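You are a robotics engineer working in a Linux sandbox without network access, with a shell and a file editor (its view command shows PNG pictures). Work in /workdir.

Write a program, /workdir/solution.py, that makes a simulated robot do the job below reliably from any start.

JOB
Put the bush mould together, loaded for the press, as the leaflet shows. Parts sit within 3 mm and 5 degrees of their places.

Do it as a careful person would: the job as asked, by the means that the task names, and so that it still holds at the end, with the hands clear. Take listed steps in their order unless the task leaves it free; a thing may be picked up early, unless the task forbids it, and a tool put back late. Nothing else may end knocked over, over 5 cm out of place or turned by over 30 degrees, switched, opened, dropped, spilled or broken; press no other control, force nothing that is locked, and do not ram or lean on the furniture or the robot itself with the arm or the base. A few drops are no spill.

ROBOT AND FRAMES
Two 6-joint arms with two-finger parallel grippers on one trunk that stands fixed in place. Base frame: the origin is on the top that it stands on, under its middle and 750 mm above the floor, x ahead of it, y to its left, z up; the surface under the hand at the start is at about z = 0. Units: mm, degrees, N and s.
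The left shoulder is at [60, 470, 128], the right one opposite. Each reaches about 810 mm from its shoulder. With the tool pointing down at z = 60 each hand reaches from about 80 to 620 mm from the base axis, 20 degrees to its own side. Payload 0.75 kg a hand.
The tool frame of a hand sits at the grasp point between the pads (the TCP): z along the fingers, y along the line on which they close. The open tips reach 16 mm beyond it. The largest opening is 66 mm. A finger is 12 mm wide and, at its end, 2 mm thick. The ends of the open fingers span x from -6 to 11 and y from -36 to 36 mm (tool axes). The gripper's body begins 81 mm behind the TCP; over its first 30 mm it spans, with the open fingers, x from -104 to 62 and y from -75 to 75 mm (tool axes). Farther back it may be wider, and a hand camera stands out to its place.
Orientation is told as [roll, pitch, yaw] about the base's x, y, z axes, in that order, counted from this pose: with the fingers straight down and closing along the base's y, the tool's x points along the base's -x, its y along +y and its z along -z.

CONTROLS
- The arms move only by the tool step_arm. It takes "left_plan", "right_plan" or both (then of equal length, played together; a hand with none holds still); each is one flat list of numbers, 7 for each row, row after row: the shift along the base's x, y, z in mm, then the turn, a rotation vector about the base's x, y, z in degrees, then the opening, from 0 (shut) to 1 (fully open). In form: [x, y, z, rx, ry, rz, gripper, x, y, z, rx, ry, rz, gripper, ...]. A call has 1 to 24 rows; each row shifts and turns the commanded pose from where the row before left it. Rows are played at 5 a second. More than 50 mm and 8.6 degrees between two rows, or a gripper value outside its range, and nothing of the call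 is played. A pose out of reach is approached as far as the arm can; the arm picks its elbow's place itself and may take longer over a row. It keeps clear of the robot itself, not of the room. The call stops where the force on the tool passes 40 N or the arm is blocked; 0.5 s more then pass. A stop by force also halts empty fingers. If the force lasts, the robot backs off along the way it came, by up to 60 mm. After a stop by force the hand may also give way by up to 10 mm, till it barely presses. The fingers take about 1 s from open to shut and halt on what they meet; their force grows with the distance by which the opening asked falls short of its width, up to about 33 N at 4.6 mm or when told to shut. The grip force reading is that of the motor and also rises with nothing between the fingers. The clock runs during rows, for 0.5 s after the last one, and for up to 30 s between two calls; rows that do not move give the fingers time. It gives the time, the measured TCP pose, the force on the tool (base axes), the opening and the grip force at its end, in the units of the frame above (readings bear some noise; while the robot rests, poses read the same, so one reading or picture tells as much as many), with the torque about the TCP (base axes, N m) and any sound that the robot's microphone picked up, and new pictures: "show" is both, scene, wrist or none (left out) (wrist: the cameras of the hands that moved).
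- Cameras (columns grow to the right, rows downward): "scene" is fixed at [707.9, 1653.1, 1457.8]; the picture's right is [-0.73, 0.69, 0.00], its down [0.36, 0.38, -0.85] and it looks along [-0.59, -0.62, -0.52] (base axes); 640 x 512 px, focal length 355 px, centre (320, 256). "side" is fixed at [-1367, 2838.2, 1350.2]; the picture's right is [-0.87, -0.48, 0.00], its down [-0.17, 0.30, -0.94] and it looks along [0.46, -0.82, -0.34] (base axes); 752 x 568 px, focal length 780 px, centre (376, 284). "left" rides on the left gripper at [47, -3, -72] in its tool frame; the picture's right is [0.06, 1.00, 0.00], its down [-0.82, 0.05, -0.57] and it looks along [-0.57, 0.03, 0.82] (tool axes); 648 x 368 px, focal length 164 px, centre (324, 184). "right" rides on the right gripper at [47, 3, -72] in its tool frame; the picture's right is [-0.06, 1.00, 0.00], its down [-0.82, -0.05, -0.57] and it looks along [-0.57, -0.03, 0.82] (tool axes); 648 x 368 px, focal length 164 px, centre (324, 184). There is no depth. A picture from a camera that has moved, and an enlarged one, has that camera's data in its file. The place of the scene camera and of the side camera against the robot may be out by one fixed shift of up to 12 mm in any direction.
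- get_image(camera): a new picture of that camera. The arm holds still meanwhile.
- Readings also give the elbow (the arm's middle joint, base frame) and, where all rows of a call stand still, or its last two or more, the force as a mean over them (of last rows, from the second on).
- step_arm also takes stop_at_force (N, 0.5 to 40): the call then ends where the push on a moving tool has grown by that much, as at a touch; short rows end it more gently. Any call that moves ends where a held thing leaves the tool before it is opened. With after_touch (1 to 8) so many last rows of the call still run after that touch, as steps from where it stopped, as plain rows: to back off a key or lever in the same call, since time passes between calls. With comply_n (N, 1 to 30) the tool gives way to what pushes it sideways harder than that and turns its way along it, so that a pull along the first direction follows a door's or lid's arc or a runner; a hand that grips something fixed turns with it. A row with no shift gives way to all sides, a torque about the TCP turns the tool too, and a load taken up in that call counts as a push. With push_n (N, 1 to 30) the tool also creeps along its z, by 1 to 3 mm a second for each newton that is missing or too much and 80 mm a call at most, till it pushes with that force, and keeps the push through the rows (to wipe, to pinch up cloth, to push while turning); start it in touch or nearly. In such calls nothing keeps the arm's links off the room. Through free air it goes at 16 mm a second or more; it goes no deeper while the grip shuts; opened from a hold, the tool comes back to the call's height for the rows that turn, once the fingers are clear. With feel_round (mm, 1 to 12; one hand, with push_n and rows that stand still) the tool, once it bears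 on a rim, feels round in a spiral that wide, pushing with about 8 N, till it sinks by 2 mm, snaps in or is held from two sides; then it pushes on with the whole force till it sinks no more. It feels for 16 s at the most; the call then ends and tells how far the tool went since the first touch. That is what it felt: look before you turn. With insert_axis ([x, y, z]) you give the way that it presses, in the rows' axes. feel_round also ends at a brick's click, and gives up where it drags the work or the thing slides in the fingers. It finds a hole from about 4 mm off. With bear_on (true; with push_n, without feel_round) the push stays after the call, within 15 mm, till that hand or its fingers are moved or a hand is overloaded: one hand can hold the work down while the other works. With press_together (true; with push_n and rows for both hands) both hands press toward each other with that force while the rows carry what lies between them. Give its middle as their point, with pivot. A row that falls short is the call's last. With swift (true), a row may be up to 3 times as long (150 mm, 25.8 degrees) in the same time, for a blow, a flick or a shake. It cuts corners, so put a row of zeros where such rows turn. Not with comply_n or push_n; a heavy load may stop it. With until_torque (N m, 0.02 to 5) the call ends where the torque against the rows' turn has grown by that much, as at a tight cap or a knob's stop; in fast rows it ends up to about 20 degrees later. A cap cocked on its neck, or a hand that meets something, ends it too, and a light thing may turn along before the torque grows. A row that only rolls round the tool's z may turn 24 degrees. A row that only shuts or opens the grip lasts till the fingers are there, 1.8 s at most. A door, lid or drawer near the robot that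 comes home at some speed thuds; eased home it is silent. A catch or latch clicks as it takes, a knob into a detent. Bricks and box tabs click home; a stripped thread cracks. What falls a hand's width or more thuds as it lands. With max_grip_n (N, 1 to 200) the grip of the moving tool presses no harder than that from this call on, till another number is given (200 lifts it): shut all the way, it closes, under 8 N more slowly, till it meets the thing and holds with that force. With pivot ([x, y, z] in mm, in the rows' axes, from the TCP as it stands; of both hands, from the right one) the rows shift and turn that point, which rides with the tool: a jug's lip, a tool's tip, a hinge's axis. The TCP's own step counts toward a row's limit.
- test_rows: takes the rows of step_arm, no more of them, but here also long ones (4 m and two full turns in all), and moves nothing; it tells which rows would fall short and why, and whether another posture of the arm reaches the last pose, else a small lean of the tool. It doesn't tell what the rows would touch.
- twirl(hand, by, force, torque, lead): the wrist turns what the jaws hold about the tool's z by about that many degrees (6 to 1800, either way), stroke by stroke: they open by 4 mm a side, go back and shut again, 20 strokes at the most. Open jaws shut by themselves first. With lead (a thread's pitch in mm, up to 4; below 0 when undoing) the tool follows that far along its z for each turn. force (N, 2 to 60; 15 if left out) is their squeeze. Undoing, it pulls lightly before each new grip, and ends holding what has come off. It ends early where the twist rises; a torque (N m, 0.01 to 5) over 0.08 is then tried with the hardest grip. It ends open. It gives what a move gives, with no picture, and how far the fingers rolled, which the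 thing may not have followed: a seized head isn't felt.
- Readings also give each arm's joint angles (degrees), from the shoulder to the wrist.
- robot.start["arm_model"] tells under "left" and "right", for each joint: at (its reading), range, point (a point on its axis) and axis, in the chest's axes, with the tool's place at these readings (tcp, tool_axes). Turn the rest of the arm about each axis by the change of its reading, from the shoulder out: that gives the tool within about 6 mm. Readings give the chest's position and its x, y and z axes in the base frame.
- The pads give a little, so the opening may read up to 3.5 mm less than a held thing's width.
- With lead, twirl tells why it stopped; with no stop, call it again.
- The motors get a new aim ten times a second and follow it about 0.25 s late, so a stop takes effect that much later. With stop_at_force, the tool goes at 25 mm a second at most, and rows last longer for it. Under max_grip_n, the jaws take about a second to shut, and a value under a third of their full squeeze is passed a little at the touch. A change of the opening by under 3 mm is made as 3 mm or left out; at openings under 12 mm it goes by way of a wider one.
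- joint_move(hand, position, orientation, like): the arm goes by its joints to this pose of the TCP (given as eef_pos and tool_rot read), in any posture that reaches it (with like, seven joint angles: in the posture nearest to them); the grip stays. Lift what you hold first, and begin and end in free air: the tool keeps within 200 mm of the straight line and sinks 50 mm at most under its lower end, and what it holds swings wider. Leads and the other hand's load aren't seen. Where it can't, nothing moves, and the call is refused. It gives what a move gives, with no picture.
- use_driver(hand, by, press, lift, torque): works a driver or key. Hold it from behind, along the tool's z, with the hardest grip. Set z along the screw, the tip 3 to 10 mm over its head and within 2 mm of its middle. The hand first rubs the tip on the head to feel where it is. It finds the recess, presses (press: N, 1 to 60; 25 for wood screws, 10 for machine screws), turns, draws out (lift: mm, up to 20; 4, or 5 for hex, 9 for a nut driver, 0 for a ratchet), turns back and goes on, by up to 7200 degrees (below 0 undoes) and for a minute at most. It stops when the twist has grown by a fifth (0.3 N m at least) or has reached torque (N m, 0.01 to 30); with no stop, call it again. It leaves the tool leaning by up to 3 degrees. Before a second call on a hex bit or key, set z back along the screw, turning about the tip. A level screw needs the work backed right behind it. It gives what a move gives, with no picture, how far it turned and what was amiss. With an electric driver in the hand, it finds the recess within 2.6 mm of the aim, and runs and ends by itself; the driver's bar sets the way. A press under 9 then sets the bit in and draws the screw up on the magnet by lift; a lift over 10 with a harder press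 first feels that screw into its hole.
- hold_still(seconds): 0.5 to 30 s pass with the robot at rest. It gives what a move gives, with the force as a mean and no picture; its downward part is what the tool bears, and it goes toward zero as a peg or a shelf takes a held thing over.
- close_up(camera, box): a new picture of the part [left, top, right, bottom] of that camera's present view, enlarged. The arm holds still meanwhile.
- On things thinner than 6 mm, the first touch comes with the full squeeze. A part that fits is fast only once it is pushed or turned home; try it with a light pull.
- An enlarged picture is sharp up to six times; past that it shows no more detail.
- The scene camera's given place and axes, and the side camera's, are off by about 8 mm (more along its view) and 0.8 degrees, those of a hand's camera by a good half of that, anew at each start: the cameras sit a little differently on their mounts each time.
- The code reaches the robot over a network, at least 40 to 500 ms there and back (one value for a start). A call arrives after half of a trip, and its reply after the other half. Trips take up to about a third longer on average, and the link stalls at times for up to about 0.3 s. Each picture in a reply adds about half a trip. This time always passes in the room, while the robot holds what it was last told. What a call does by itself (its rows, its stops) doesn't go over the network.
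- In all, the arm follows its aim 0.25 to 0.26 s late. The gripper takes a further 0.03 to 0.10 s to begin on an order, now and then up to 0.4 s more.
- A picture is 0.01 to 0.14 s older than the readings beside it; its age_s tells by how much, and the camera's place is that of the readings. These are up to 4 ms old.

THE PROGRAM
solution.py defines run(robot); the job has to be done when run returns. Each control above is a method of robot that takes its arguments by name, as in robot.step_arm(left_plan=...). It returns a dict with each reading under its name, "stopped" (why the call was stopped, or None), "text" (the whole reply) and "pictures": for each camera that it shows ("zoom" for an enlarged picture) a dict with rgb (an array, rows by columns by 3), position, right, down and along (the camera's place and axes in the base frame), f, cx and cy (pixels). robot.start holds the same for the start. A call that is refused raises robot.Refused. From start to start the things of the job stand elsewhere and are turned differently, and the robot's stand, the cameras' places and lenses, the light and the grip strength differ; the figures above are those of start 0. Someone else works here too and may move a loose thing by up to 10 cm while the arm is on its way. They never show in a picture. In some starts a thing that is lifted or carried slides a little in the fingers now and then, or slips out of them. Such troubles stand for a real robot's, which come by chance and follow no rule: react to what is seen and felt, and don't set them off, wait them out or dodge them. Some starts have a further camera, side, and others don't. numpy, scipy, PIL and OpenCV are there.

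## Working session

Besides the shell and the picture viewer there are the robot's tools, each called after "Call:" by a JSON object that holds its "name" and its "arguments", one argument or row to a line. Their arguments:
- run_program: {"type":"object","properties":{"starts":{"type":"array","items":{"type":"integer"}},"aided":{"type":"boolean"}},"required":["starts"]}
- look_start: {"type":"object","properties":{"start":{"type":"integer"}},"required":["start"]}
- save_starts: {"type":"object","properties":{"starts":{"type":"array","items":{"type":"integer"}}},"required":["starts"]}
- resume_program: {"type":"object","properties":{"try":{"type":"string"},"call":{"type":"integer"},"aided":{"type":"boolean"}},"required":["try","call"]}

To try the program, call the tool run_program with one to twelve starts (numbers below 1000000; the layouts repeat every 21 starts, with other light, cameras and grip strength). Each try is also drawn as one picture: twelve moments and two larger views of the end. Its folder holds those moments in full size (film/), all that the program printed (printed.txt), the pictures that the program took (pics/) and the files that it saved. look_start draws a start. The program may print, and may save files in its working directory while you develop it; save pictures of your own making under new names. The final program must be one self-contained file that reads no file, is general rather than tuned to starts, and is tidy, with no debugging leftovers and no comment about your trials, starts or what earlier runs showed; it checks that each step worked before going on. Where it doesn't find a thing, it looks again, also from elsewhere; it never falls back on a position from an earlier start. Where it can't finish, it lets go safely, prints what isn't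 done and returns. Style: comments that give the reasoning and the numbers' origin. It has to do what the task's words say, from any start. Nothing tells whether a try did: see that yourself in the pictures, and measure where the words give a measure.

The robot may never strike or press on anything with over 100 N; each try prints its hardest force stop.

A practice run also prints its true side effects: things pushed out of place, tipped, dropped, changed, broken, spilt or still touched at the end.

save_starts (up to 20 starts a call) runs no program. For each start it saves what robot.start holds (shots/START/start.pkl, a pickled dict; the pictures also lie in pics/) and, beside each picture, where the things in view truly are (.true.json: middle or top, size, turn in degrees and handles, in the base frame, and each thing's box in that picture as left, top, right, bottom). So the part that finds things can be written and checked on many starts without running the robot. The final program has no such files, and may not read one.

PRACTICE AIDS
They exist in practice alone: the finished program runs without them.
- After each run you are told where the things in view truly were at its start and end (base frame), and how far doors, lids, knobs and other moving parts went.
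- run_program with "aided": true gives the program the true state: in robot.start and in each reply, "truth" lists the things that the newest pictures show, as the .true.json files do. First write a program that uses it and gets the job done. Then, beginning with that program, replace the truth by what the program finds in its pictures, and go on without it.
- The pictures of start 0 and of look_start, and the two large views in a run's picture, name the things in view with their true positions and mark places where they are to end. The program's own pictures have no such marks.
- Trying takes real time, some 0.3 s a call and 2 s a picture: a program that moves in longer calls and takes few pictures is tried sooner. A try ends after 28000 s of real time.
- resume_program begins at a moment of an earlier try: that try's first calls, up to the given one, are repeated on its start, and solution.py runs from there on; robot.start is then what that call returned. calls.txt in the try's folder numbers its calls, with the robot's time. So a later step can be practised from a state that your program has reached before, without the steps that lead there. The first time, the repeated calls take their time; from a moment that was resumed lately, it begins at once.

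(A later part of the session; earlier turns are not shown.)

```bash
cd /workdir; sed -n 420,800p solution.py
```

```text
        self.f, self.centre = picture["f"], np.array([picture["cx"], picture["cy"]]) - 0.5
        self.rgb = np.asarray(picture["rgb"])
        self.smooth = cv2.GaussianBlur(self.rgb.astype(np.float32), (0, 0), 0.7)
        self.update()
        # Which pixels show no finger, with room for the camera's place being a little off.
        self.free = np.ones((HEIGHT, WIDTH), np.uint8)
        for frame in finger_frames(self.opening):
            outline = self.project(apply(self.tool @ frame, FINGER.points[FINGER.points[:, 2] > -50]))
            cv2.fillConvexPoly(self.free, cv2.convexHull(outline.astype(np.int32)), 0)
        self.free = cv2.erode(self.free, np.ones((int(self.f / 50) + 3,) * 2))
        self.table = np.percentile(self.smooth[::8, ::8].reshape(-1, 3), 75, axis=0) + 1

    def update(self):
        self.tool = self.arm.tool(self.q)
        self.camera = self.tool @ self.arm.mount

    def align(self, seen, known):
        """Take it that the camera is off, where it has a thing at `seen` that stands at `known`."""
        self.tool, self.camera = (known @ inverse(seen) @ T for T in (self.tool, self.camera))

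    def pixels(self, local):
        return local[..., :2] / np.maximum(local[..., 2:], 1.0) * self.f + self.centre

    def project(self, points):
        return self.pixels(apply(inverse(self.camera), points))

    def scale(self, points):
        """Pixels to a millimetre at these points."""
        return self.f / np.maximum((points - self.camera[:3, 3]) @ self.camera[:3, 2], 20)

    def ground(self, uv, height):
        """Where the rays through these pixels meet a level plane (3 m off, near the horizon)."""
        rays = unit(np.c_[(uv - self.centre) / self.f, np.ones(len(uv))]) @ self.camera[:3, :3].T
        return self.camera[:2, 3] + rays[:, :2] * (height - self.camera[2, 3]) / np.minimum(rays[:, 2:], -0.08)

    def covers(self, points):
        local = apply(inverse(self.camera), points)
        uv = self.pixels(local)
        return local[:, 2].max() > 20 and (uv.max(0) > 0).all() and (uv.min(0) < (WIDTH, HEIGHT)).all()

    def sees(self, points, others=()):
        """Which points lie in the picture and behind neither a finger nor one of `others`."""
        uv = self.project(points)
        free = ((uv > 2) & (uv < (WIDTH - 3, HEIGHT - 3))).all(-1)
        fingers = [(FINGER, self.tool @ frame) for frame in finger_frames(self.opening)]
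        free[free] = in_sight(self.camera[:3, 3], points[free], fingers + solids_of(others))
        return free

    def samples(self, shape, T, others):
        """The edge points of a shape at T that show here, and their normals in the picture."""
        points, along = shape.edges(apply(inverse(T), self.camera[:3, 3]))
        points, along = apply(T, points), along @ T[:3, :3].T
        if others is not None:
            seen = self.sees(points, others)
            points, along = points[seen], along[seen]
        uv = self.project(points)
        normals = unit(self.project(points + 0.1 * along) - uv)[:, ::-1] * (1, -1)
        return points, uv, normals

    def tints(self, shape, T, others):
        """Colours within a shape's outline, as shares of the table's (most of any picture)."""
        solid = shape.solids[0]
        points = apply(T, solid.middle + 0.9 * (solid.points - solid.middle))
        points = points[self.sees(points, others)]
        return lookup(self.smooth, self.project(points)[None])[0] / self.table if len(points) else np.zeros((0, 3))

    def edge_peaks(self, uv, normals, reach):
        """Along each normal: the sub-pixel offsets of the edges and how much each counts."""
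        steps = np.arange(-reach - 2, reach + 3)[None, :, None]
        profile = sum(lookup(self.smooth, (uv + k * normals[:, ::-1] * (1, -1))[:, None]
                             + steps * normals[:, None]) for k in (-1.5, 0, 1.5)) / 3
        slope = np.sqrt(((profile[:, 2:] - profile[:, :-2]) ** 2).mean(2)) / 2
        a, b, c = slope[:, :-2], slope[:, 1:-1], slope[:, 2:]
        peak = (b >= a) & (b > c)
        offsets = np.arange(-reach, reach + 1) + peak * 0.5 * (a - c) / np.minimum(a - 2 * b + c, -1e-6)
        # Sharpening puts weaker echoes beside an edge; they count by their share of it.
        echo = b / np.maximum(cv2.dilate(slope, np.ones((1, 7)))[:, 1:-1], 1e-3)
        return offsets, peak * echo * b ** 2 / (b ** 2 + FAINT ** 2)


def lookup(image, uv):
    uv = uv.astype(np.float32)
    return cv2.remap(image, uv[..., 0], uv[..., 1], cv2.INTER_LINEAR, borderMode=cv2.BORDER_REPLICATE)


class Match:
    """A shape's pose in pictures: `score` is the share of its `count` edge points found."""

    def __init__(self, T, score=0.0, count=0, information=None):
        self.T, self.score, self.count, self.information = T, score, count, information

    def merit(self):
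        return self.score * self.count / (self.count + 20)


def fit(shape, T, views, spread, reach=2.0, slop=0.25, others=(), prior=None):
    """Pull a shape from T onto the edges in `views`.

    Each sample is drawn to the edges within `reach` mm, then to ever nearer ones, down to
    `slop` mm or a pixel. `spread` is how far the pose may be from `prior` (T if none is given),
    as a nudge.
    """
    prior = T if prior is None else prior
    stiffness = np.diag(1 / np.square(spread)) if np.ndim(spread) == 1 else np.linalg.inv(spread)
    views = [view for view in views if view.covers(apply(T, shape.corners()))]
    if not views:
        return Match(T)
    scale = np.median([view.scale(T[:3, 3]) for view in views])
    first, last = max(1.0, reach * scale), max(1.0, slop * scale)
    for width in np.r_[np.geomspace(max(first, last), last, int(np.log(first / last + 1) / 0.45) + 2), last]:
        rows = []
        for view in views:
            points, uv, normals = view.samples(shape, T, others)
            if len(points):
                local = apply(inverse(view.camera), points)
                pull = np.c_[normals, -(normals * local[:, :2]).sum(1) / local[:, 2]]
                pull = view.f / local[:, 2:] * pull @ view.camera[:3, :3].T
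                rows.append((np.c_[np.cross(points - T[:3, 3], pull), pull],
                             *view.edge_peaks(uv, normals, int(2.5 * width) + 1)))
        if not rows:
            return Match(T)
        J, offsets, strength = (np.vstack(column) for column in zip(*rows))
        x, back = np.zeros(6), gap(prior, T)
        for _ in range(3):
            w = strength * np.exp(-0.5 * ((offsets - (J @ x)[:, None]) / width) ** 2)
            total = w.sum(1)
            # Neighbouring samples share their errors, so four count as one reading.
            weighted = J.T * (total / (total + 0.2)) / (4 * width ** 2)
            information = weighted @ J
            x = np.linalg.solve(information + stiffness,
                                weighted @ ((w * offsets).sum(1) / (total + 1e-9)) + stiffness @ back)
        T = nudge(T, x)
    return Match(T, float(w.max(1).mean()), len(J), information)


def best(matches):
    """The best of some matches; one that rests on few edge points counts for less."""
    return max(matches, key=Match.merit, default=Match(np.eye(4)))


def edge_map(views, height, low, size, step):
    """The views' edges laid on a level plane, where only those at its height coincide.

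    Each is a complex number with twice the gradient's angle, so dark on light is the same as
    light on dark, and a length that saturates at 1, so faint edges count as much as strong ones.
    """
    total, weight = np.zeros(size[::-1], np.complex64), np.full(size[::-1], 1e-3, np.float32)
    for view in views:
        outline = (view.ground(np.array([(0, 0), (WIDTH, 0), (0, HEIGHT), (WIDTH, HEIGHT)]), height) - low) / step
        (x0, y0), (x1, y1) = (np.clip(v, 0, size).astype(int) for v in (outline.min(0), outline.max(0)))
        if min(x1 - x0, y1 - y0) < 5:
            continue
        x, y = np.meshgrid(low[0] + step * np.arange(x0, x1), low[1] + step * np.arange(y0, y1))
        grid = np.dstack([x, y, np.full_like(x, height)])
        uv, scale = view.project(grid), view.scale(grid)
        blur = 0.7 * step * np.median(scale)
        image = lookup(cv2.GaussianBlur(view.smooth, (0, 0), blur) if blur > 0.8 else view.smooth, uv)
        gx, gy = (cv2.Sobel(image, cv2.CV_32F, i, 1 - i, scale=1 / 8) for i in (1, 0))
        # Near and steep views tell more than far and slanting ones.
        share = cv2.remap(view.free, *np.moveaxis(uv.astype(np.float32), 2, 0), cv2.INTER_NEAREST)
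        share = share * (scale * np.abs(unit(grid - view.camera[:3, 3])[..., 2]) ** 2) ** 2
        field = (gx * gx - gy * gy + 2j * gx * gy).mean(2) / ((gx * gx + gy * gy).mean(2) + FAINT ** 2)
        total[y0:y1, x0:x1] += share * field
        weight[y0:y1, x0:x1] += share
    return total / weight


def candidates(shape, rest, yaws, views, low, high, count):
    """Likely poses of a shape that lies as `rest`, between the corners `low` and `high`: where
    its outline from above best covers the views' edges. `yaws` is the angle it may be turned by."""
    points, along = shape.edges(apply(inverse(rest), (0, 0, 1e4)))
    points, along = apply(rest, points), along @ rest[:3, :3].T
    level = np.abs(along[:, 2]) < 0.1
    top = level & (np.abs(points[:, 2] - np.percentile(points[level, 2], 70, method="nearest")) < 3)
    points, along = points[top], along[top]
    place, normal = points[:, 0] + 1j * points[:, 1], along[:, 1] - 1j * along[:, 0]
    radius = np.abs(place).max()
    step = max(0.8, radius / 45)
    low = np.array(low, float) - radius
    size = np.array([cv2.getOptimalDFTSize(int(v)) for v in (np.array(high) + radius - low) / step])
    spectrum = fft2(edge_map(views, points[:, 2].mean(), low, size, step))
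    scores, turns = np.zeros(size[::-1], np.float32), np.zeros(size[::-1])
    # From one turn to the next the outline's far end moves by two cells.
    for yaw in np.arange(0, yaws + 1e-6, 2 * step / radius):
        cells = place * np.exp(1j * yaw) / step
        template = np.zeros(size[::-1], np.complex64)
        np.add.at(template, (np.rint(cells.imag).astype(int), np.rint(cells.real).astype(int)),
                  (normal * np.exp(1j * yaw)) ** 2 / len(place))
        score = ifft2(spectrum * fft2(template).conj()).real
        turns[score > scores] = yaw
        scores = np.maximum(scores, score)
    rim = int(radius / step)
    peaks = scores >= np.maximum(cv2.dilate(scores, np.ones((9, 9))), 0.12)
    rows, columns = np.array(np.nonzero(peaks[rim:-rim, rim:-rim])) + rim
    return [flat(*(low + step * np.array([columns[i], rows[i]])), 0, turns[rows[i], columns[i]]) @ rest
            for i in np.argsort(-scores[rows, columns])[:count]]


# ---------------------------------------------------------------- an arm

JOINTS = [0, 1, 3, 4, 5, 6]         # the third of the seven readings is a dummy
# Half the band in which each joint stays put by friction, and the band's middle (measured with
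# 2 mm steps). The shoulder's are for the wrist 400 mm out, and grow with that distance.
FRICTION = np.array([0.14, 0.64, 0.38, 0.15, 0.15, 0.13]) * DEG
SAG = np.array([0, -0.8, -0.37, 0, 0, 0]) * DEG
# How far a joint gives for each N mm, from its lag under a load and against a stop.
GIVE = np.array([0.25, 0.25, 0.2, 0.4, 0.4, 1.0]) * DEG / 1000
# How far off the readings may be: six joint zeros, the camera's mount, the arm's foot.
ERROR_SPREAD = np.r_[np.array([1, 1, 1, 3, 2, 2]) * DEG, [0.4 * DEG] * 3, [4.0] * 3,
                     [0.3 * DEG] * 3, 3.0, 3.0, 1.0]
# Joint ranges clear of the postures in which a small step of the tool is a large one of the
# joints: the arm stretched or folded, the wrist straight or over the shoulder.
EASY = np.array([(-60, -58, 16, -100, 20, -180), (150, 180, 166, 100, 180, 180)])
REST = 1        # rows without a shift that end a move, as the arm follows 0.25 s late


class Arm:
    """One arm: where its tool truly is, and moves that allow for its joints' friction."""

    def __init__(self, robot, name):
        self.robot, self.name = robot, name
        self.side = 1 if name == "left" else -1
        start, model = robot.start, robot.start["arm_model"][name]
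        chest = pose(np.array(start["chest axes"]).T, start["chest position"])
        self.axes = unit(np.array(model["axis"])[JOINTS] @ chest[:3, :3].T)
        self.points = apply(chest, np.array(model["point"])[JOINTS])
        self.zero = np.array(model["at"])[JOINTS] * DEG
        low, high = np.array(model["range"])[JOINTS].T
        self.limits = np.array([np.maximum(low + 4, EASY[0]), np.minimum(high - 4, EASY[1])]) * DEG
        u, _, v = np.linalg.svd(np.array(model["tool_axes"]).T)
        self.home = chest @ pose(u @ v, model["tcp"])
        self.shoulder = self.points[1]
        self.read(start)
        picture = start["pictures"][name]
        u, _, v = np.linalg.svd(np.array([picture[k] for k in ("right", "down", "along")]).T)
        self.told_mount = inverse(self.home) @ pose(u @ v, picture["position"])
        self.set_errors(np.zeros(18))
        self.aim, self.aim_known = None, False
        self.grip = MAX_OPENING
        self.held = None        # a Body, with its pose in the tool frame
        # Command minus reading for each joint: the band's middle and half width, learnt on the way.
        self.band = np.c_[SAG, FRICTION]
        self.doubt = np.array([np.diag([0.7 * DEG, 0.3 * h]) ** 2 for h in FRICTION])
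        self.heading = np.zeros(6)

    # -- kinematics

    def chain(self, q):
        """The tool pose that joint readings q stand for, and its Jacobian as nudges."""
        R, t, axes, points = np.eye(3), np.zeros(3), [], []
        for axis, point, angle in zip(self.axes, self.points, q - self.zero):
            axes.append(R @ axis)
            points.append(R @ point + t)
            R = R @ turn(axis * angle)
            t = points[-1] - R @ point
        T = pose(R, t) @ self.home
        return T, np.c_[axes, np.cross(axes, T[:3, 3] - points)].T

    def set_errors(self, errors):
        self.errors = errors
        self.mount = nudge(self.told_mount, errors[6:12])
        foot = pose(p=self.points[0])
        self.foot = nudge(foot, errors[12:]) @ inverse(foot)

    def tool(self, q=None):
        """Where the tool truly is at readings q (now, if none are given)."""
        return self.foot @ self.chain((self.q if q is None else q) + self.errors[:6])[0]

    def solve(self, T, seed=None):
        """The readings at which the tool truly is at T, or None if it can't get there."""
        goal = inverse(self.foot) @ T
        q = self.rough(goal) if seed is None else seed + self.errors[:6]
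        if q is None:
            return None
        for _ in range(12):
            now, J = self.chain(q)
            miss = gap(goal, now)
            if norm(miss[3:]) < 0.02 and norm(miss[:3]) < 1e-4:
                q = q - self.errors[:6]
                return q if self.slack(q) > 0 else None
            q = q + np.clip(np.linalg.lstsq(J, miss, rcond=None)[0], -0.5, 0.5)
        return None

    def wrist(self, T):
        """From the shoulder to the wrist, with the tool at T."""
        return apply(T @ inverse(self.home), self.points[4]) - self.shoulder

    def rough(self, T):
        """Elbow-up joint angles for T in closed form, taking the links' offsets as small."""
        wrist = self.wrist(T)
        upper, fore = self.points[2] - self.shoulder, self.points[4] - self.points[2]
        a, b, c = norm(upper), norm(fore), norm(wrist)
        if not 0.2 * (a + b) < c < a + b - 1:
            return None

        def rise(v):
            return np.arctan2(v[2], norm(v[:2]))

        lift = rise(wrist) + np.arccos((a * a + c * c - b * b) / (2 * a * c))
        bend = np.arccos((c * c - a * a - b * b) / (2 * a * b))
        q = self.zero.copy()
        q[0] += self.axes[0, 2] * wrap(np.arctan2(wrist[1], wrist[0]) - np.arctan2(fore[1], fore[0]))
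        q[1] -= lift - np.arctan2(upper[2], upper[:2] @ unit(fore[:2]))
        q[2] += bend - np.arccos(unit(upper) @ unit(fore))
        for _ in range(6):
            now, J = self.chain(q)
            q[3:] += np.clip(np.linalg.lstsq(J[:3, 3:], gap(T, now)[:3], rcond=None)[0], -0.8, 0.8)
        q[5] = wrap(q[5])
        return q

    def slack(self, q):
        """Degrees left to the nearest of the limits that this program keeps to."""
        return np.minimum(q - self.limits[0], self.limits[1] - q).min() / DEG

    # -- moves

    def read(self, reply):
        """Joint angles from a reply: the angles (0.04 degrees of noise) and the pose (0.15 mm)."""
        name = self.name
        q = np.array(reply[name + "_joint angles"])[JOINTS] * DEG
        R = Rotation.from_euler("xyz", reply[name + "_tool_rot"], degrees=True).as_matrix()
        T, J = self.chain(q)
        weights = 1 / np.r_[[0.04 * DEG] * 3, [0.15] * 3] ** 2
        miss = gap(pose(R @ FINGERS_DOWN, reply[name + "_eef_pos"]), T)
        self.q = q + np.linalg.solve(J.T * weights @ J + np.eye(6) / (0.04 * DEG) ** 2, J.T * weights @ miss)
        self.opening = reply[name + "_opening"]
        self.force = np.array(reply[name + "_contact_force"])

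    def play(self, aims, rest=REST, **options):
        """Send commanded poses as rows."""
        rows, aim = [], self.aim
        for new in list(aims) + [aims[-1]] * rest:
            step = gap(new, aim)
            parts = int(max(norm(step[3:]) / 48, norm(step[:3]) / (8.3 * DEG))) + 1
            rows += [np.r_[step[3:] / parts, step[:3] / parts / DEG, self.grip / MAX_OPENING]] * parts
            aim = new
        for i in range(0, len(rows), 24):
            reply = self.robot.step_arm(**{self.name + "_plan": np.ravel(rows[i:i + 24]).tolist()}, **options)
            self.read(reply)
            short = [line for line in reply["text"].splitlines() if "out of reach" in line]
            if reply["stopped"] or short:
                self.aim, self.aim_known = self.chain(self.q + self.band[:, 0] * self.lever(self.q))[0], False
                raise Trouble("the %s arm was stopped: %s" % (self.name, reply["stopped"] or short[0]))
        self.aim = aim

    def lever(self, q):
        return np.array([1, max(0.4, norm(self.wrist(self.chain(q)[0])[:2]) / 400), 1, 1, 1, 1])

    def follow(self, path, rest=REST, free=True, push=0.0):
        """Take the joints through the readings in `path`, a row each.

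        A joint trails its command by the edge of its friction band, so the command leads by
        that much in the direction in which the joint has to go. It also leads by what each
        joint gives under the load, less a `push` (N) that then acts straight down. After a move
        through `free` air, what the joints still trail by corrects the bands.
        """
        begin, last, aims = self.q.copy(), self.q, []
        lift = (self.held.kind.weight if self.held else 0) - push
        for q in path:
            moving = np.abs(q - last) > 0.02 * DEG
            self.heading = np.where(moving, np.sign(q - last), self.heading)
            last = np.where(moving, q, last)
            command = q + (self.band[:, 0] + self.heading * self.band[:, 1]) * self.lever(q)
            aims.append(self.chain(command + GIVE * self.chain(q)[1][5] * lift)[0])
        self.play(aims, rest)
        if free and self.aim_known:
            self.learn((command - self.q) / self.lever(self.q), np.abs(self.q - begin).max())

    def learn(self, lag, travel):
        """A Kalman step for each joint's band; the bands drift with the posture."""
        drift = 0.15 * DEG + min(0.02 * travel, 0.2 * DEG)
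        for j in range(6):
            P = self.doubt[j] + np.diag([drift, 0.15 * drift]) ** 2
            H = np.array([1.0, self.heading[j]])
            gain = P @ H / (H @ P @ H + (0.05 * DEG) ** 2)
            self.band[j] += gain * (lag[j] - H @ self.band[j])
            self.doubt[j] = P - np.outer(gain, H @ P)
        self.band[:, 1] = np.clip(self.band[:, 1], 0.3 * FRICTION, 2 * FRICTION)

    def timed(self, corners, pace, start=None):
        """Rows along straight joint moves through `corners`: at most `pace` mm or pace / 5
```

```bash
cd /workdir; sed -n 800,1320p solution.py
```

```text
        """Rows along straight joint moves through `corners`: at most `pace` mm or pace / 5
        degrees of the tool to a row, easing in and out."""
        corners = np.array([self.q if start is None else start] + list(corners))
        steps = [gap(self.tool(b), self.tool(a)) for a, b in zip(corners, corners[1:])]
        turns = np.abs(np.diff(corners, axis=0)).max(1) / DEG
        marks = np.r_[0, np.cumsum([max(norm(s[3:]), 5 * t, 1e-6) for s, t in zip(steps, turns)])]
        count = int(marks[-1] / pace) + 3
        speed = np.minimum(1, np.minimum(np.arange(count) + 1, count - np.arange(count) - 0.5) / 2.5)
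        at = np.cumsum(speed) / speed.sum() * marks[-1]
        return np.array([np.interp(at, marks, column) for column in corners.T]).T

    def reach(self, T, seed=None):
        q = self.solve(T, seed)
        if q is None:
            raise Trouble("a pose is out of the %s arm's reach" % self.name)
        return q

    def slide(self, T, pace=8.0, free=True, push=0.0):
        """Take the tool to T in a straight line; a short one is a single row, which strays least."""
        begin, path = self.tool(), [self.q]
        way = gap(T, begin)
        count = int(max(norm(way[3:]), 200 * norm(way[:3])) / pace) + 1
        for i in range(1, count + 1):
            path.append(self.reach(nudge(begin, way * i / count), path[-1]))
        self.follow(path[1:], REST + (pace > 8), free, push)

    def step(self, T, points, free=True, push=0.0):
        """One short row towards T that puts the tool's `points` on their vertical lines.

        To turn back one of the three large joints, its command has to jump across the friction
        band (10 mm and more at the tool), and it lands a millimetre off. So these only go on,
        and the wrist makes up the rest by leaning the tool some tenths of a degree.
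        """
        now, J = self.tool(), self.chain(self.q + self.errors[:6])[1]
        rows, wanted = [J[:3] / (0.7 * DEG)], [gap(T, now)[:3] / (0.7 * DEG)]
        for point in points:
            weights = 1 / np.array([0.15, 0.15, 0.7])
            rows.append(weights[:, None] * (J[3:] + np.cross(J[:3].T, now[:3, :3] @ point).T))
            wanted.append(weights * (apply(T, point) - apply(now, point)))
        going = self.heading * (1, 1, 1, 0, 0, 0)
        bounds = np.where(going > 0, 0, -np.inf), np.where(going < 0, 0, np.inf)
        change = lsq_linear(np.vstack(rows), np.concatenate(wanted), bounds, "bvls").x
        self.follow([self.q + change], REST + 1, free, push)

    def off_line(self, T, points):
        """How far the tool's `points` are beside where they would be at T."""
        return np.linalg.norm((apply(self.tool(), points) - apply(T, points))[:, :2], axis=1).max()

    def approach(self, T, points, within):
        """Bring the tool down to T in steps, until its `points` are `within` so many mm of their line.

        Every joint arrives from the side from which it will go on downwards: what it trails by
        at one step is what it will trail by at the next.
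        """
        first = self.reach(shifted(T, 6 * UP), self.q)
        ahead = self.reach(T, first) - first
        side = np.where(np.abs(ahead) > 0.03 * DEG, np.sign(ahead), np.where(first > self.q, 1, -1))
        run_up = side * np.maximum(np.abs(ahead), 0.3 * DEG)
        self.follow(np.vstack([self.timed([first - 1.5 * run_up], 14), first - np.outer((0.9, 0.3), run_up)]))
        for height in (3,) + (0,) * 7:
            self.step(shifted(T, height * UP), points)
            if not height and self.off_line(T, points) < within and self.tool()[2, 3] < T[2, 3] + 2:
                break
        if max(self.off_line(T, points), self.tool()[2, 3] - T[2, 3]) > 7:
            raise Surprise("the %s hand meets something on its way down" % self.name)

    def haul(self, shift, push=0.0):
        """Take the fingertips sideways against friction. The soft joints pull with about 1 N for
        each mm by which the command leads, so that lead is built up by a mm at a time."""
        goal, lead = shifted(self.tool(), shift), np.zeros(3)
        for _ in range(10):
            self.step(shifted(goal, lead), [TIP], False, push)
            miss = (apply(goal, TIP) - apply(self.tool(), TIP)) * (1, 1, 0)
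            if norm(miss) < 0.7:
                break
            lead += miss / max(1.0, norm(miss))
        self.relax()

    def relax(self):
        """Take any push off, lest the hand drop when it lets go."""
        self.follow([self.q], free=False)

    def reset_aim(self):
        """Rows shift a commanded pose that no reading tells. After a joint move it is known."""
        self.aim = self.chain(self.q + self.band[:, 0] * self.lever(self.q))[0]
        angles = Rotation.from_matrix(self.aim[:3, :3] @ FINGERS_DOWN).as_euler("xyz", degrees=True)
        self.read(self.robot.joint_move(hand=self.name, position=self.aim[:3, 3].tolist(), orientation=angles.tolist(),
                                        like=np.insert(self.q / DEG, 2, 0).tolist()))
        self.aim_known = True

    def set_grip(self, opening, **options):
        """A row that only works the fingers lasts until they are there."""
        self.grip = float(np.clip(opening, 0, MAX_OPENING))
        self.play([self.aim], **options)

    # -- pictures

    def picture(self, points=None, margin=12.0):
        """A picture enlarged on `points` and `margin` mm round them (six times at the most)."""
        if points is None:
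            return View(self, self.robot.get_image(camera=self.name)["pictures"][self.name])
        local = apply(inverse(self.tool() @ self.mount), points)
        depth = np.maximum(local[:, 2:], 20)
        uv, edge = local[:, :2] / depth * FOCAL + (WIDTH / 2, HEIGHT / 2), margin * FOCAL / depth
        size = np.array([WIDTH, HEIGHT])
        low, high = np.clip((uv - edge).min(0), 0, size), np.clip((uv + edge).max(0), 0, size)
        half = max(1 / 6, ((high - low) / size).max()) * size / 2
        return self.enlarged(np.clip((low + high) / 2, half, size - half), half)

    def enlarged(self, middle, half):
        box = [int(round(v)) for v in np.r_[middle - half, middle + half]]
        return View(self, self.robot.close_up(camera=self.name, box=box)["pictures"]["zoom"])


def calibrate(arms, sightings, fingertips, base):
    """Fit both arms' errors and the base's pose to what the cameras saw.

    `sightings` are (view, match) of the mould base and `fingertips` the same of the hands' own
    fingers; each match holds its pose and information relative to the camera.
    """
    def residuals(x):
        for i, arm in enumerate(arms):
            arm.set_errors(x[18 * i:18 * i + 18] * ERROR_SPREAD)
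        T = flat(x[36], x[37], base[2, 3], x[38] / 100)
        out = [x[:36]]
        out += [root @ gap(inverse(view.arm.tool(view.q) @ view.arm.mount) @ T, seen)
                for view, seen, root in sightings]
        out += [root @ gap(inverse(view.arm.mount), seen) for view, seen, root in fingertips]
        return np.concatenate(out)

    start = np.r_[np.concatenate([arm.errors / ERROR_SPREAD for arm in arms]), base[:2, 3], 100 * yaw_of(base)]
    result = least_squares(residuals, start, loss="soft_l1", f_scale=2.5, max_nfev=12)
    residuals(result.x)     # leaves the arms with the errors that were found
    return flat(result.x[36], result.x[37], base[2, 3], result.x[38] / 100)


def sighting(view, match):
    """A match relative to its camera, with the root of its information for `calibrate`.

    The readings' own noise (0.2 mm, 0.05 degrees) limits what one picture can tell.
    """
    to_camera = np.kron(np.eye(2), view.camera[:3, :3].T)
    lever = np.eye(6)
    lever[3:, :3] = np.cross(np.eye(3), match.T[:3, 3] - view.camera[:3, 3]).T
    noise = lever @ np.diag(np.r_[[0.05 * DEG] * 3, [0.2] * 3] ** 2) @ lever.T
    covariance = np.linalg.inv(match.information + 1e-6 * np.eye(6)) + noise
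    root = np.linalg.cholesky(np.linalg.inv(to_camera @ covariance @ to_camera.T)).T
    return view, inverse(view.camera) @ match.T, root


# ---------------------------------------------------------------- clearances and ways

FAR = 25.0          # clearances aren't told beyond this
ROOMY = 14.0        # clearance for brisk moves, in which the tool strays by up to about 8 mm


def finger_solids(tool, opening):
    return [(FINGER, tool @ frame) for frame in finger_frames(opening)]


def hand_solids(tool, opening, held=None):
    load = solids_of([Body(held.kind, tool @ held.T)]) if held else []
    return finger_solids(tool, opening) + [(solid, tool) for solid in HAND] + load


def lowest(solids):
    return min(apply(T, solid.corners)[:, 2].min() for solid, T in solids)


def highest(solids):
    return max(apply(T, solid.corners)[:, 2].max() for solid, T in solids)


def overlaps(body, others):
    points = np.vstack([apply(T, s.middle + 0.7 * (s.points - s.middle)) for s, T in solids_of([body])])
    return any(solid.distance(apply(inverse(T), points)).min() < 0 for solid, T in solids_of(others))


class Obstacles:
    """Solids that stand still."""

    def __init__(self, solids):
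        self.solids = [(s, inverse(T), apply(T, s.points)) for s, T in solids]
        self.middles = np.array([apply(T, s.middle) for s, T in solids]).reshape(-1, 3)
        self.radii = np.array([s.radius for s, _ in solids])

    def clearance(self, moving):
        """Two convex bodies meet with an edge of one of them."""
        least = FAR
        for solid, T in moving:
            points, middle = apply(T, solid.points), apply(T, solid.middle)
            for i in np.nonzero(np.linalg.norm(self.middles - middle, axis=1) - self.radii - solid.radius < least)[0]:
                other, back, edges = self.solids[i]
                if other.distance(apply(back, middle)) - solid.radius < least:
                    near = edges[np.linalg.norm(edges - middle, axis=1) < solid.radius + least]
                    least = min(least, other.distance(apply(back, points)).min(),
                                solid.distance(apply(inverse(T), near)).min(initial=FAR))
        return least


def climb(arm, q, room):
    """Joint readings straight up from q until `room(q)` is ample, or the reach ends."""
    path = [q]
    while room(path[-1]) < ROOMY + 2 and len(path) < 18:
        q = arm.solve(shifted(arm.tool(path[0]), 8 * len(path) * UP), path[-1])
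        if q is None:
            break
        path.append(q)
    return path


def way(arm, start, goal, room):
    """Corners of a joint move that keeps `room(q)` mm clear: direct, else higher or nearer.

    Lifting at the shoulder and bending the elbow never leave the reach; the wrist makes up
    for both, so the tool keeps its lean.
    """
    def bent(q, lift, bend):
        change = np.array([0, -lift - 0.6 * bend, bend, 0, lift - 0.4 * bend, 0]) * DEG
        return np.clip(q + change, *arm.limits)

    needed, ways = min(ROOMY, room(start) - 1.5, room(goal) - 1.5), []
    for lift, bend in itertools.product((0, 5, 10, 16, 24), (0, 25, 50, -25)):
        corners = [bent(start, lift, 0), bent(0.8 * start + 0.2 * goal, lift, bend),
                   bent(0.2 * start + 0.8 * goal, lift, bend), bent(goal, lift, 0), goal]
        ways.append((min(room(q) for q in arm.timed(corners, 14, start)), corners))
        if ways[-1][0] >= needed:
            break
    clear, corners = max(ways, key=lambda w: w[0])
    if clear < min(needed, 6):
        raise Trouble("the %s arm finds no free way" % arm.name)
    return corners


# ---------------------------------------------------------------- the bench

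BENCH = np.array([(-140, -560), (660, 475)])     # what the hands reach, short of the next job's things
LEAFLETS = np.array([(300, -400), (750, 850)])   # where a leaflet's foot could be in their way
ROUGH = np.r_[[4 * DEG] * 3, 20, 20, 15]         # how far off an uncalibrated camera may be
LYING_FLAT = np.r_[0.3 * DEG, 0.3 * DEG, 1, 30, 30, 1.0]
ASKEW = np.r_[[5 * DEG] * 3, 4, 4, 4]
FOUND = 0.5     # merit from which a match counts; other things reach about 0.4, a part 0.6 to 0.9
PACE = 32       # mm a row between places: brisk, yet the lagging joints cut corners by little


def level(base):
    return flat(*base[:2, 3], BASE.height / 2, yaw_of(base))


def is_askew(T):
    return 3 * DEG < tilt_of(T) < 45 * DEG


def has_colour(kind, T, views, others):
    """Black parts have a quarter of the top's brightness, brass has half its share of blue."""
    if not kind.colour:
        return True
    tints = np.vstack([view.tints(kind.shape, T, others) for view in views])
    if not len(tints):
        return False
    if kind.colour == "black":
        return np.percentile(tints.mean(1), 25) < 0.42
    return np.percentile(tints[:, 2] / (tints[:, 0] + 0.01), 25) < 0.7


def has_hollows(kind, T, views, others):
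    """The three plates have one outline; the cavities or the pot between the guide holes tell them
    apart. Half of these edges or more show on the right plate, a third at most on another."""
    if kind not in (CAVITY_PLATE, POT_PLATE):
        return True
    hollows, edges = solid_shape(*kind.shape.solids), kind.shape.sharp
    hollows.sharp = edges[(np.abs(edges[:, 0, :2]) < (70, 25)).all(1)]
    return fit(hollows, T, views, LYING_FLAT / 100, 0.7, 0.7, others).score > 0.4


def askew_in(mouth, kind):
    """Poses of a round part that has jammed in the mouth of a hole. With 1 mm of play it gets
    about 6 mm in, and leans by up to 30 degrees."""
    leans = [np.array([x, y, 0]) * 8 * DEG for x in range(-4, 5) for y in range(-4, 5) if 0 < x * x + y * y < 17]
    return [pose(turn(lean), mouth) @ flat(0, 0, kind.height / 2 - 6) for lean in leans]


class Bench:
    """Both arms and what is known to stand where."""

    def __init__(self, robot):
        self.robot = robot
        self.arms = [Arm(robot, "left"), Arm(robot, "right")]
        self.own = [Body(MAST, np.eye(4))] + [Body(ARM_FOOT, flat(*arm.shoulder[:2])) for arm in self.arms]
        self.base = None
        self.mould = [Body(BASE, np.eye(4))]    # the base and the parts in it, in the base's frame
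        self.scenery, self.loose = [], []
        self.misses = []        # matches that have been followed up: one that comes up again is likely false
        self.floor = 100.0      # a hand in transit keeps ROOMY above this: at first the guide pins
        self.stock_known = False
        self.surveys, self.enough = 0, FOUND
        self.active = None

    def built(self, base=None):
        return [Body(body.kind, (self.base if base is None else base) @ body.T) for body in self.mould]

    def bodies(self):
        return self.own + self.scenery + self.loose + ([] if self.base is None else self.built())

    def forget(self):
        """Until the bench has been seen again, there may even be a plate on top of the guide pins."""
        self.floor, self.stock_known = 120.0, False

    # -- getting about

    def travel(self, arm, T):
        """Straight up out of tight places, across, and straight down to T; the other arm makes way."""
        if self.active not in (None, arm):
            self.park(self.active)
        self.active = arm
        obstacles = Obstacles(solids_of(self.bodies()))

        def room(q):
            moving = hand_solids(arm.tool(q), max(arm.opening, arm.grip), arm.held)
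            return min(obstacles.clearance(moving), lowest(moving) - self.floor)

        out, down = climb(arm, arm.q, room), climb(arm, arm.reach(T), room)[::-1]
        if not arm.aim_known:
            arm.follow(arm.timed(out, 10))
            arm.reset_aim()
            out = [arm.q]
        legs = [(out, 12), ([out[-1]] + way(arm, out[-1], down[0], room), PACE), (down, 12)]
        arm.follow(np.vstack([arm.timed(leg[1:], pace, leg[0]) for leg, pace in legs if len(leg) > 1]), rest=2)
        if norm(gap(arm.tool(), T)[3:]) > 25:       # friction alone leaves it up to 18 mm off
            raise Surprise("something holds the %s hand back" % arm.name)

    def park(self, arm):
        self.travel(arm, pose(attitude(0, 0), (230, arm.side * 380, 220)))
        self.active = None

    # -- calibration

    def sight_base(self, arm, view):
        """Find the base in a whole picture, then measure it in an enlarged one."""
        starts = candidates(BASE.shape, BASE.rest, np.pi, [view], *BENCH, 4)
        rough = best(fit(BASE.shape, T, [view], ROUGH, 6) for T in starts)
        if rough.merit() < 0.55:
            return None
        view = arm.picture(apply(rough.T, BASE.shape.corners()))
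        match = best(fit(BASE.shape, rough.T, [view], ROUGH, reach) for reach in (1.5, 3, 6))
        return (view, match) if match.merit() > 0.65 else None

    def sight_fingertips(self, arm):
        shape = fingertips_shape(arm.opening)
        view = arm.picture(apply(arm.tool(), shape.sharp[:, 0]), 10)
        starts = [view.tool @ pose(p=shift) for shift in itertools.product((-4, 0, 4), (-4, 0, 4), (-4, 4))]
        match = best(fit(shape, T, [view], np.r_[[0.5 * DEG] * 3, 5, 5, 5], 3, 0.2, None, view.tool) for T in starts)
        return [sighting(view, match)] if match.score > 0.72 else []

    def calibrate(self):
        """Each hand's camera looks at the mould base from seven sides, and at its own fingers."""
        sightings, fingertips = [], []

        def add(view, match):
            match.T = facing(match.T, self.base)
            sightings.append(sighting(view, match))
            self.base = calibrate(self.arms, sightings, fingertips, self.base)

        for arm in self.arms:
            arm.reset_aim()
            self.park(arm)
        for arm in self.arms:
            for x in (260, 140, 380):
                self.travel(arm, pose(attitude(0, 0), (x, arm.side * 60, 220)))
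                found = self.sight_base(arm, arm.picture())
                if found:
                    break
            else:
                raise Trouble("the %s hand's camera doesn't find the mould base" % arm.name)
            if self.base is None:
                self.base = level(facing(found[1].T, flat(0, 0, 0, -np.pi / 2)))
            fingertips += self.sight_fingertips(arm)
            add(*found)
            outward = np.arctan2(*(self.base[:3, 3] - arm.shoulder)[1::-1])
            for yaw, lean, distance, beyond in ((70, 0, 230, -70), (0, 12, 210, -30), (-80, 0, 230, -70),
                                                (-35, 30, 230, 0), (35, 35, 290, 0), (0, 20, 270, -70)):
                R = attitude(outward + yaw * DEG, lean * DEG)
                target = self.base[:3, 3] + beyond * np.array([np.cos(outward), np.sin(outward), 0])
                T = pose(R, target - R @ (arm.mount[:3, 3] + distance * np.array([-0.1, 0, 1])))
                if arm.solve(T) is None:
                    continue
                self.travel(arm, T)
                view, near = arm.picture(apply(self.base, BASE.shape.corners()), 20), self.base[:2, 3]
                starts = candidates(BASE.shape, BASE.rest, np.pi, [view], near - 30, near + 30, 2) + [self.base]
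                match = best(fit(BASE.shape, T, [view], ROUGH, reach) for T in starts for reach in (2, 5))
                if match.merit() > FOUND:
                    add(view, match)
            fingertips += self.sight_fingertips(arm)
        self.base = calibrate(self.arms, sightings, fingertips, self.base)

    # -- what stands where

    def survey(self):
        """Each camera sees its side of the bench strip by strip, from other places each time.

        The fingers are in the picture's lower half, so the upper one is taken, enlarged twice.
        """
        ahead, aside, inward = ((0, 200, 0), (-25, 130, 25), (20, 290, -20))[self.surveys % 3]
        self.surveys += 1
        views, half = [], np.array([WIDTH, HEIGHT]) / 4
        obstacles = Obstacles(solids_of(self.bodies()))
        for arm in sorted(self.arms, key=lambda arm: arm is not self.active):
            arm.grip = MAX_OPENING
            for x, lean in ((390, 25), (370, 0), (230, 0), (130, -8), (125, -30)):
                T = pose(attitude(-arm.side * inward * DEG, lean * DEG), (x + ahead, arm.side * aside, 200))
                if arm.solve(T) is not None and obstacles.clearance(hand_solids(T, MAX_OPENING)) > ROOMY:
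                    self.travel(arm, T)
                    views += [arm.enlarged(half * (i, 1) + (shift, 0), half) for i, shift in ((1, 12), (3, -12))]
        return views

    def recognise(self, kind, starts, views, count, reach=2.5, sunk=False, enough=None):
        """Up to `count` things of a kind that the views show near the poses `starts`. They can't
        be where another thing is, unless they are `sunk` in the mould or the pin block."""
        known = self.bodies()
        taken, found = self.loose if sunk else known, []
        matches = [fit(kind.shape, T, views, ASKEW if is_askew(T) else LYING_FLAT, reach, 0.7, known)
                   for T in starts if not overlaps(Body(kind, T), taken)]
        for match, miss in itertools.product(matches, self.misses):
            match.score -= 0.1 * (miss.kind is kind and norm((match.T - miss.T)[:3, 3]) < 8)
        for match in sorted(matches, key=Match.merit, reverse=True):
            body = Body(kind, match.T)
            if (len(found) < count and match.merit() > (enough or self.enough) and not overlaps(body, taken + found)
                    and has_colour(kind, match.T, views, known) and has_hollows(kind, match.T, views, known)):
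                found.append(body)
        return found

    def search(self, kind, rest, views, count, area=BENCH):
        """Things of a kind that lie as `rest`. A small outline fits in many places, so many are tried."""
        yaws = 0 if kind.is_round and tilt_of(rest) < 1 else np.pi
        starts = candidates(kind.shape, rest, yaws, views, *area, 8 if kind.length > 100 else 70)
        found = self.recognise(kind, starts, views, count)
        if tilt_of(rest) > 1:
            # Seen from one side only, a standing pin looks like one that lies with an end at its foot.
            upright = shifted(kind.rest, (rest[2, 3] - kind.width / 2) * UP)
            ends = [flat(*apply(body.T, along * kind.height * UP)[:2]) @ upright
                    for body in found for along in np.linspace(-0.6, 0.6, 13)]
            standing = self.recognise(kind, ends, views, count)
            found = standing + [body for body in found if not overlaps(body, standing)]
        return found[:count]

    def dropped_in(self, place, views):
        """A part that left the hand over its place may have dropped right in, or part of the way.

        Down there few of its edges show, and a charge's are lost against the pot's walls; but there
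        are few poses to try, so a weak match of the right colour is worth a close look.
        """
        kind, seat = place.kind, self.base @ place.T
        raised = [shifted(seat, z * UP) for z in np.arange(5, place.entry, 5)] * (kind is not CHARGE)
        askew = askew_in(seat[:3, 3] + (place.entry - kind.height / 2) * UP, kind) * kind.is_round
        return (self.recognise(kind, [seat @ flat(x, 0) for x in (0, 6, -6)], views, 1, sunk=True, enough=0.37)
                or self.recognise(kind, raised + askew, views, 1, sunk=True))

    def identify(self, views, places):
        """Find the mould, the scenery and the parts for `places`; returns those that are missing."""
        mould, wanted = Assembly(self.mould), [place.kind for place in places]
        match = fit(mould, self.base, views, LYING_FLAT, 3, 0.7)
        if match.merit() < FOUND:
            starts = candidates(BASE.shape, BASE.rest, np.pi, views, *BENCH, 8)
            match = best([match] + [fit(mould, facing(T, self.base), views, LYING_FLAT, 3, 0.7) for T in starts])
        self.base = level(match.T)
        # Not every survey shows all the scenery (least of all the next job's leaflet), yet it is still there.
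        blocks, leaflets = ([body for body in self.scenery if body.kind is kind] for kind in (BLOCK, LEAFLET))
        self.scenery, self.loose = [], []
        blocks = self.search(BLOCK, BLOCK.rest, views, 1) or blocks
        self.scenery += blocks
        # Only a leaflet's foot line lies level, and that tells little of where it ends.
        feet = candidates(LEAFLET.shape, flat(0, 0, 0, -30 * DEG), 60 * DEG, views, *LEAFLETS, 16)
        starts = [T @ flat(x, y) for T in feet for x in (0, 7, 14) for y in (-16, 0, 16)]
        found = self.recognise(LEAFLET, starts, views, 2, 4)
        self.scenery += (found + [body for body in leaflets if not overlaps(body, found)])[:2]

        def missing(kind):
            return wanted.count(kind) - sum(body.kind is kind for body in self.loose)

        if places and places[0].fetched:
            self.loose += self.dropped_in(places[0], views)
        # Large things come first, as their edges mimic small ones.
        kinds = sorted(dict.fromkeys(wanted), key=lambda kind: -kind.length)
        for kind in kinds:
            if kind is GUIDE_PIN:
                starts = [block.T @ place for block in blocks for place in BLOCK_PLACES]
                askew = [T for start in starts for T in askew_in((*start[:2, 3], BLOCK.height), kind)]
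                for poses in (starts, askew):
                    if missing(kind):
                        self.loose += self.recognise(kind, poses, views, missing(kind), sunk=True)
            else:
                self.loose += self.search(kind, kind.rest, views, missing(kind))
        # What has slipped from a hand may lie on its side, or on top of something.
        supports = [(0.0, BENCH)]
        for body in self.built() + blocks + self.loose:
            if body.kind.length > 100:
                corners = apply(body.T, body.shape.corners())
                supports.append((corners[:, 2].max(), (corners[:, :2].min(0), corners[:, :2].max(0))))
        for (height, area), kind in itertools.product(supports, kinds):
            lying = [pose(turn([0, np.pi / 2, 0]), kind.width / 2 * UP)] if kind.is_round else []
            for rest in lying + [kind.rest]:
                if missing(kind):
                    self.loose += self.search(kind, shifted(rest, height * UP), views, missing(kind), area)
        return [kind for kind in kinds if missing(kind)]

    def take_stock(self, places):
        """While a part is missing, look from elsewhere and take ever weaker matches: a close look
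        comes before any grasp."""
        views = []
        for self.enough in (FOUND, FOUND - 0.03, FOUND - 0.07):
            views += self.survey()
            if not self.identify(views, places):
                break
        # From now on it is enough to keep above the small parts (41 mm), wherever someone moves them.
        self.floor, self.stock_known = 32.0, True


# ---------------------------------------------------------------- the job

class Place:
    """Where a part goes, in the base's frame. From `entry` mm above it something guides it."""
```

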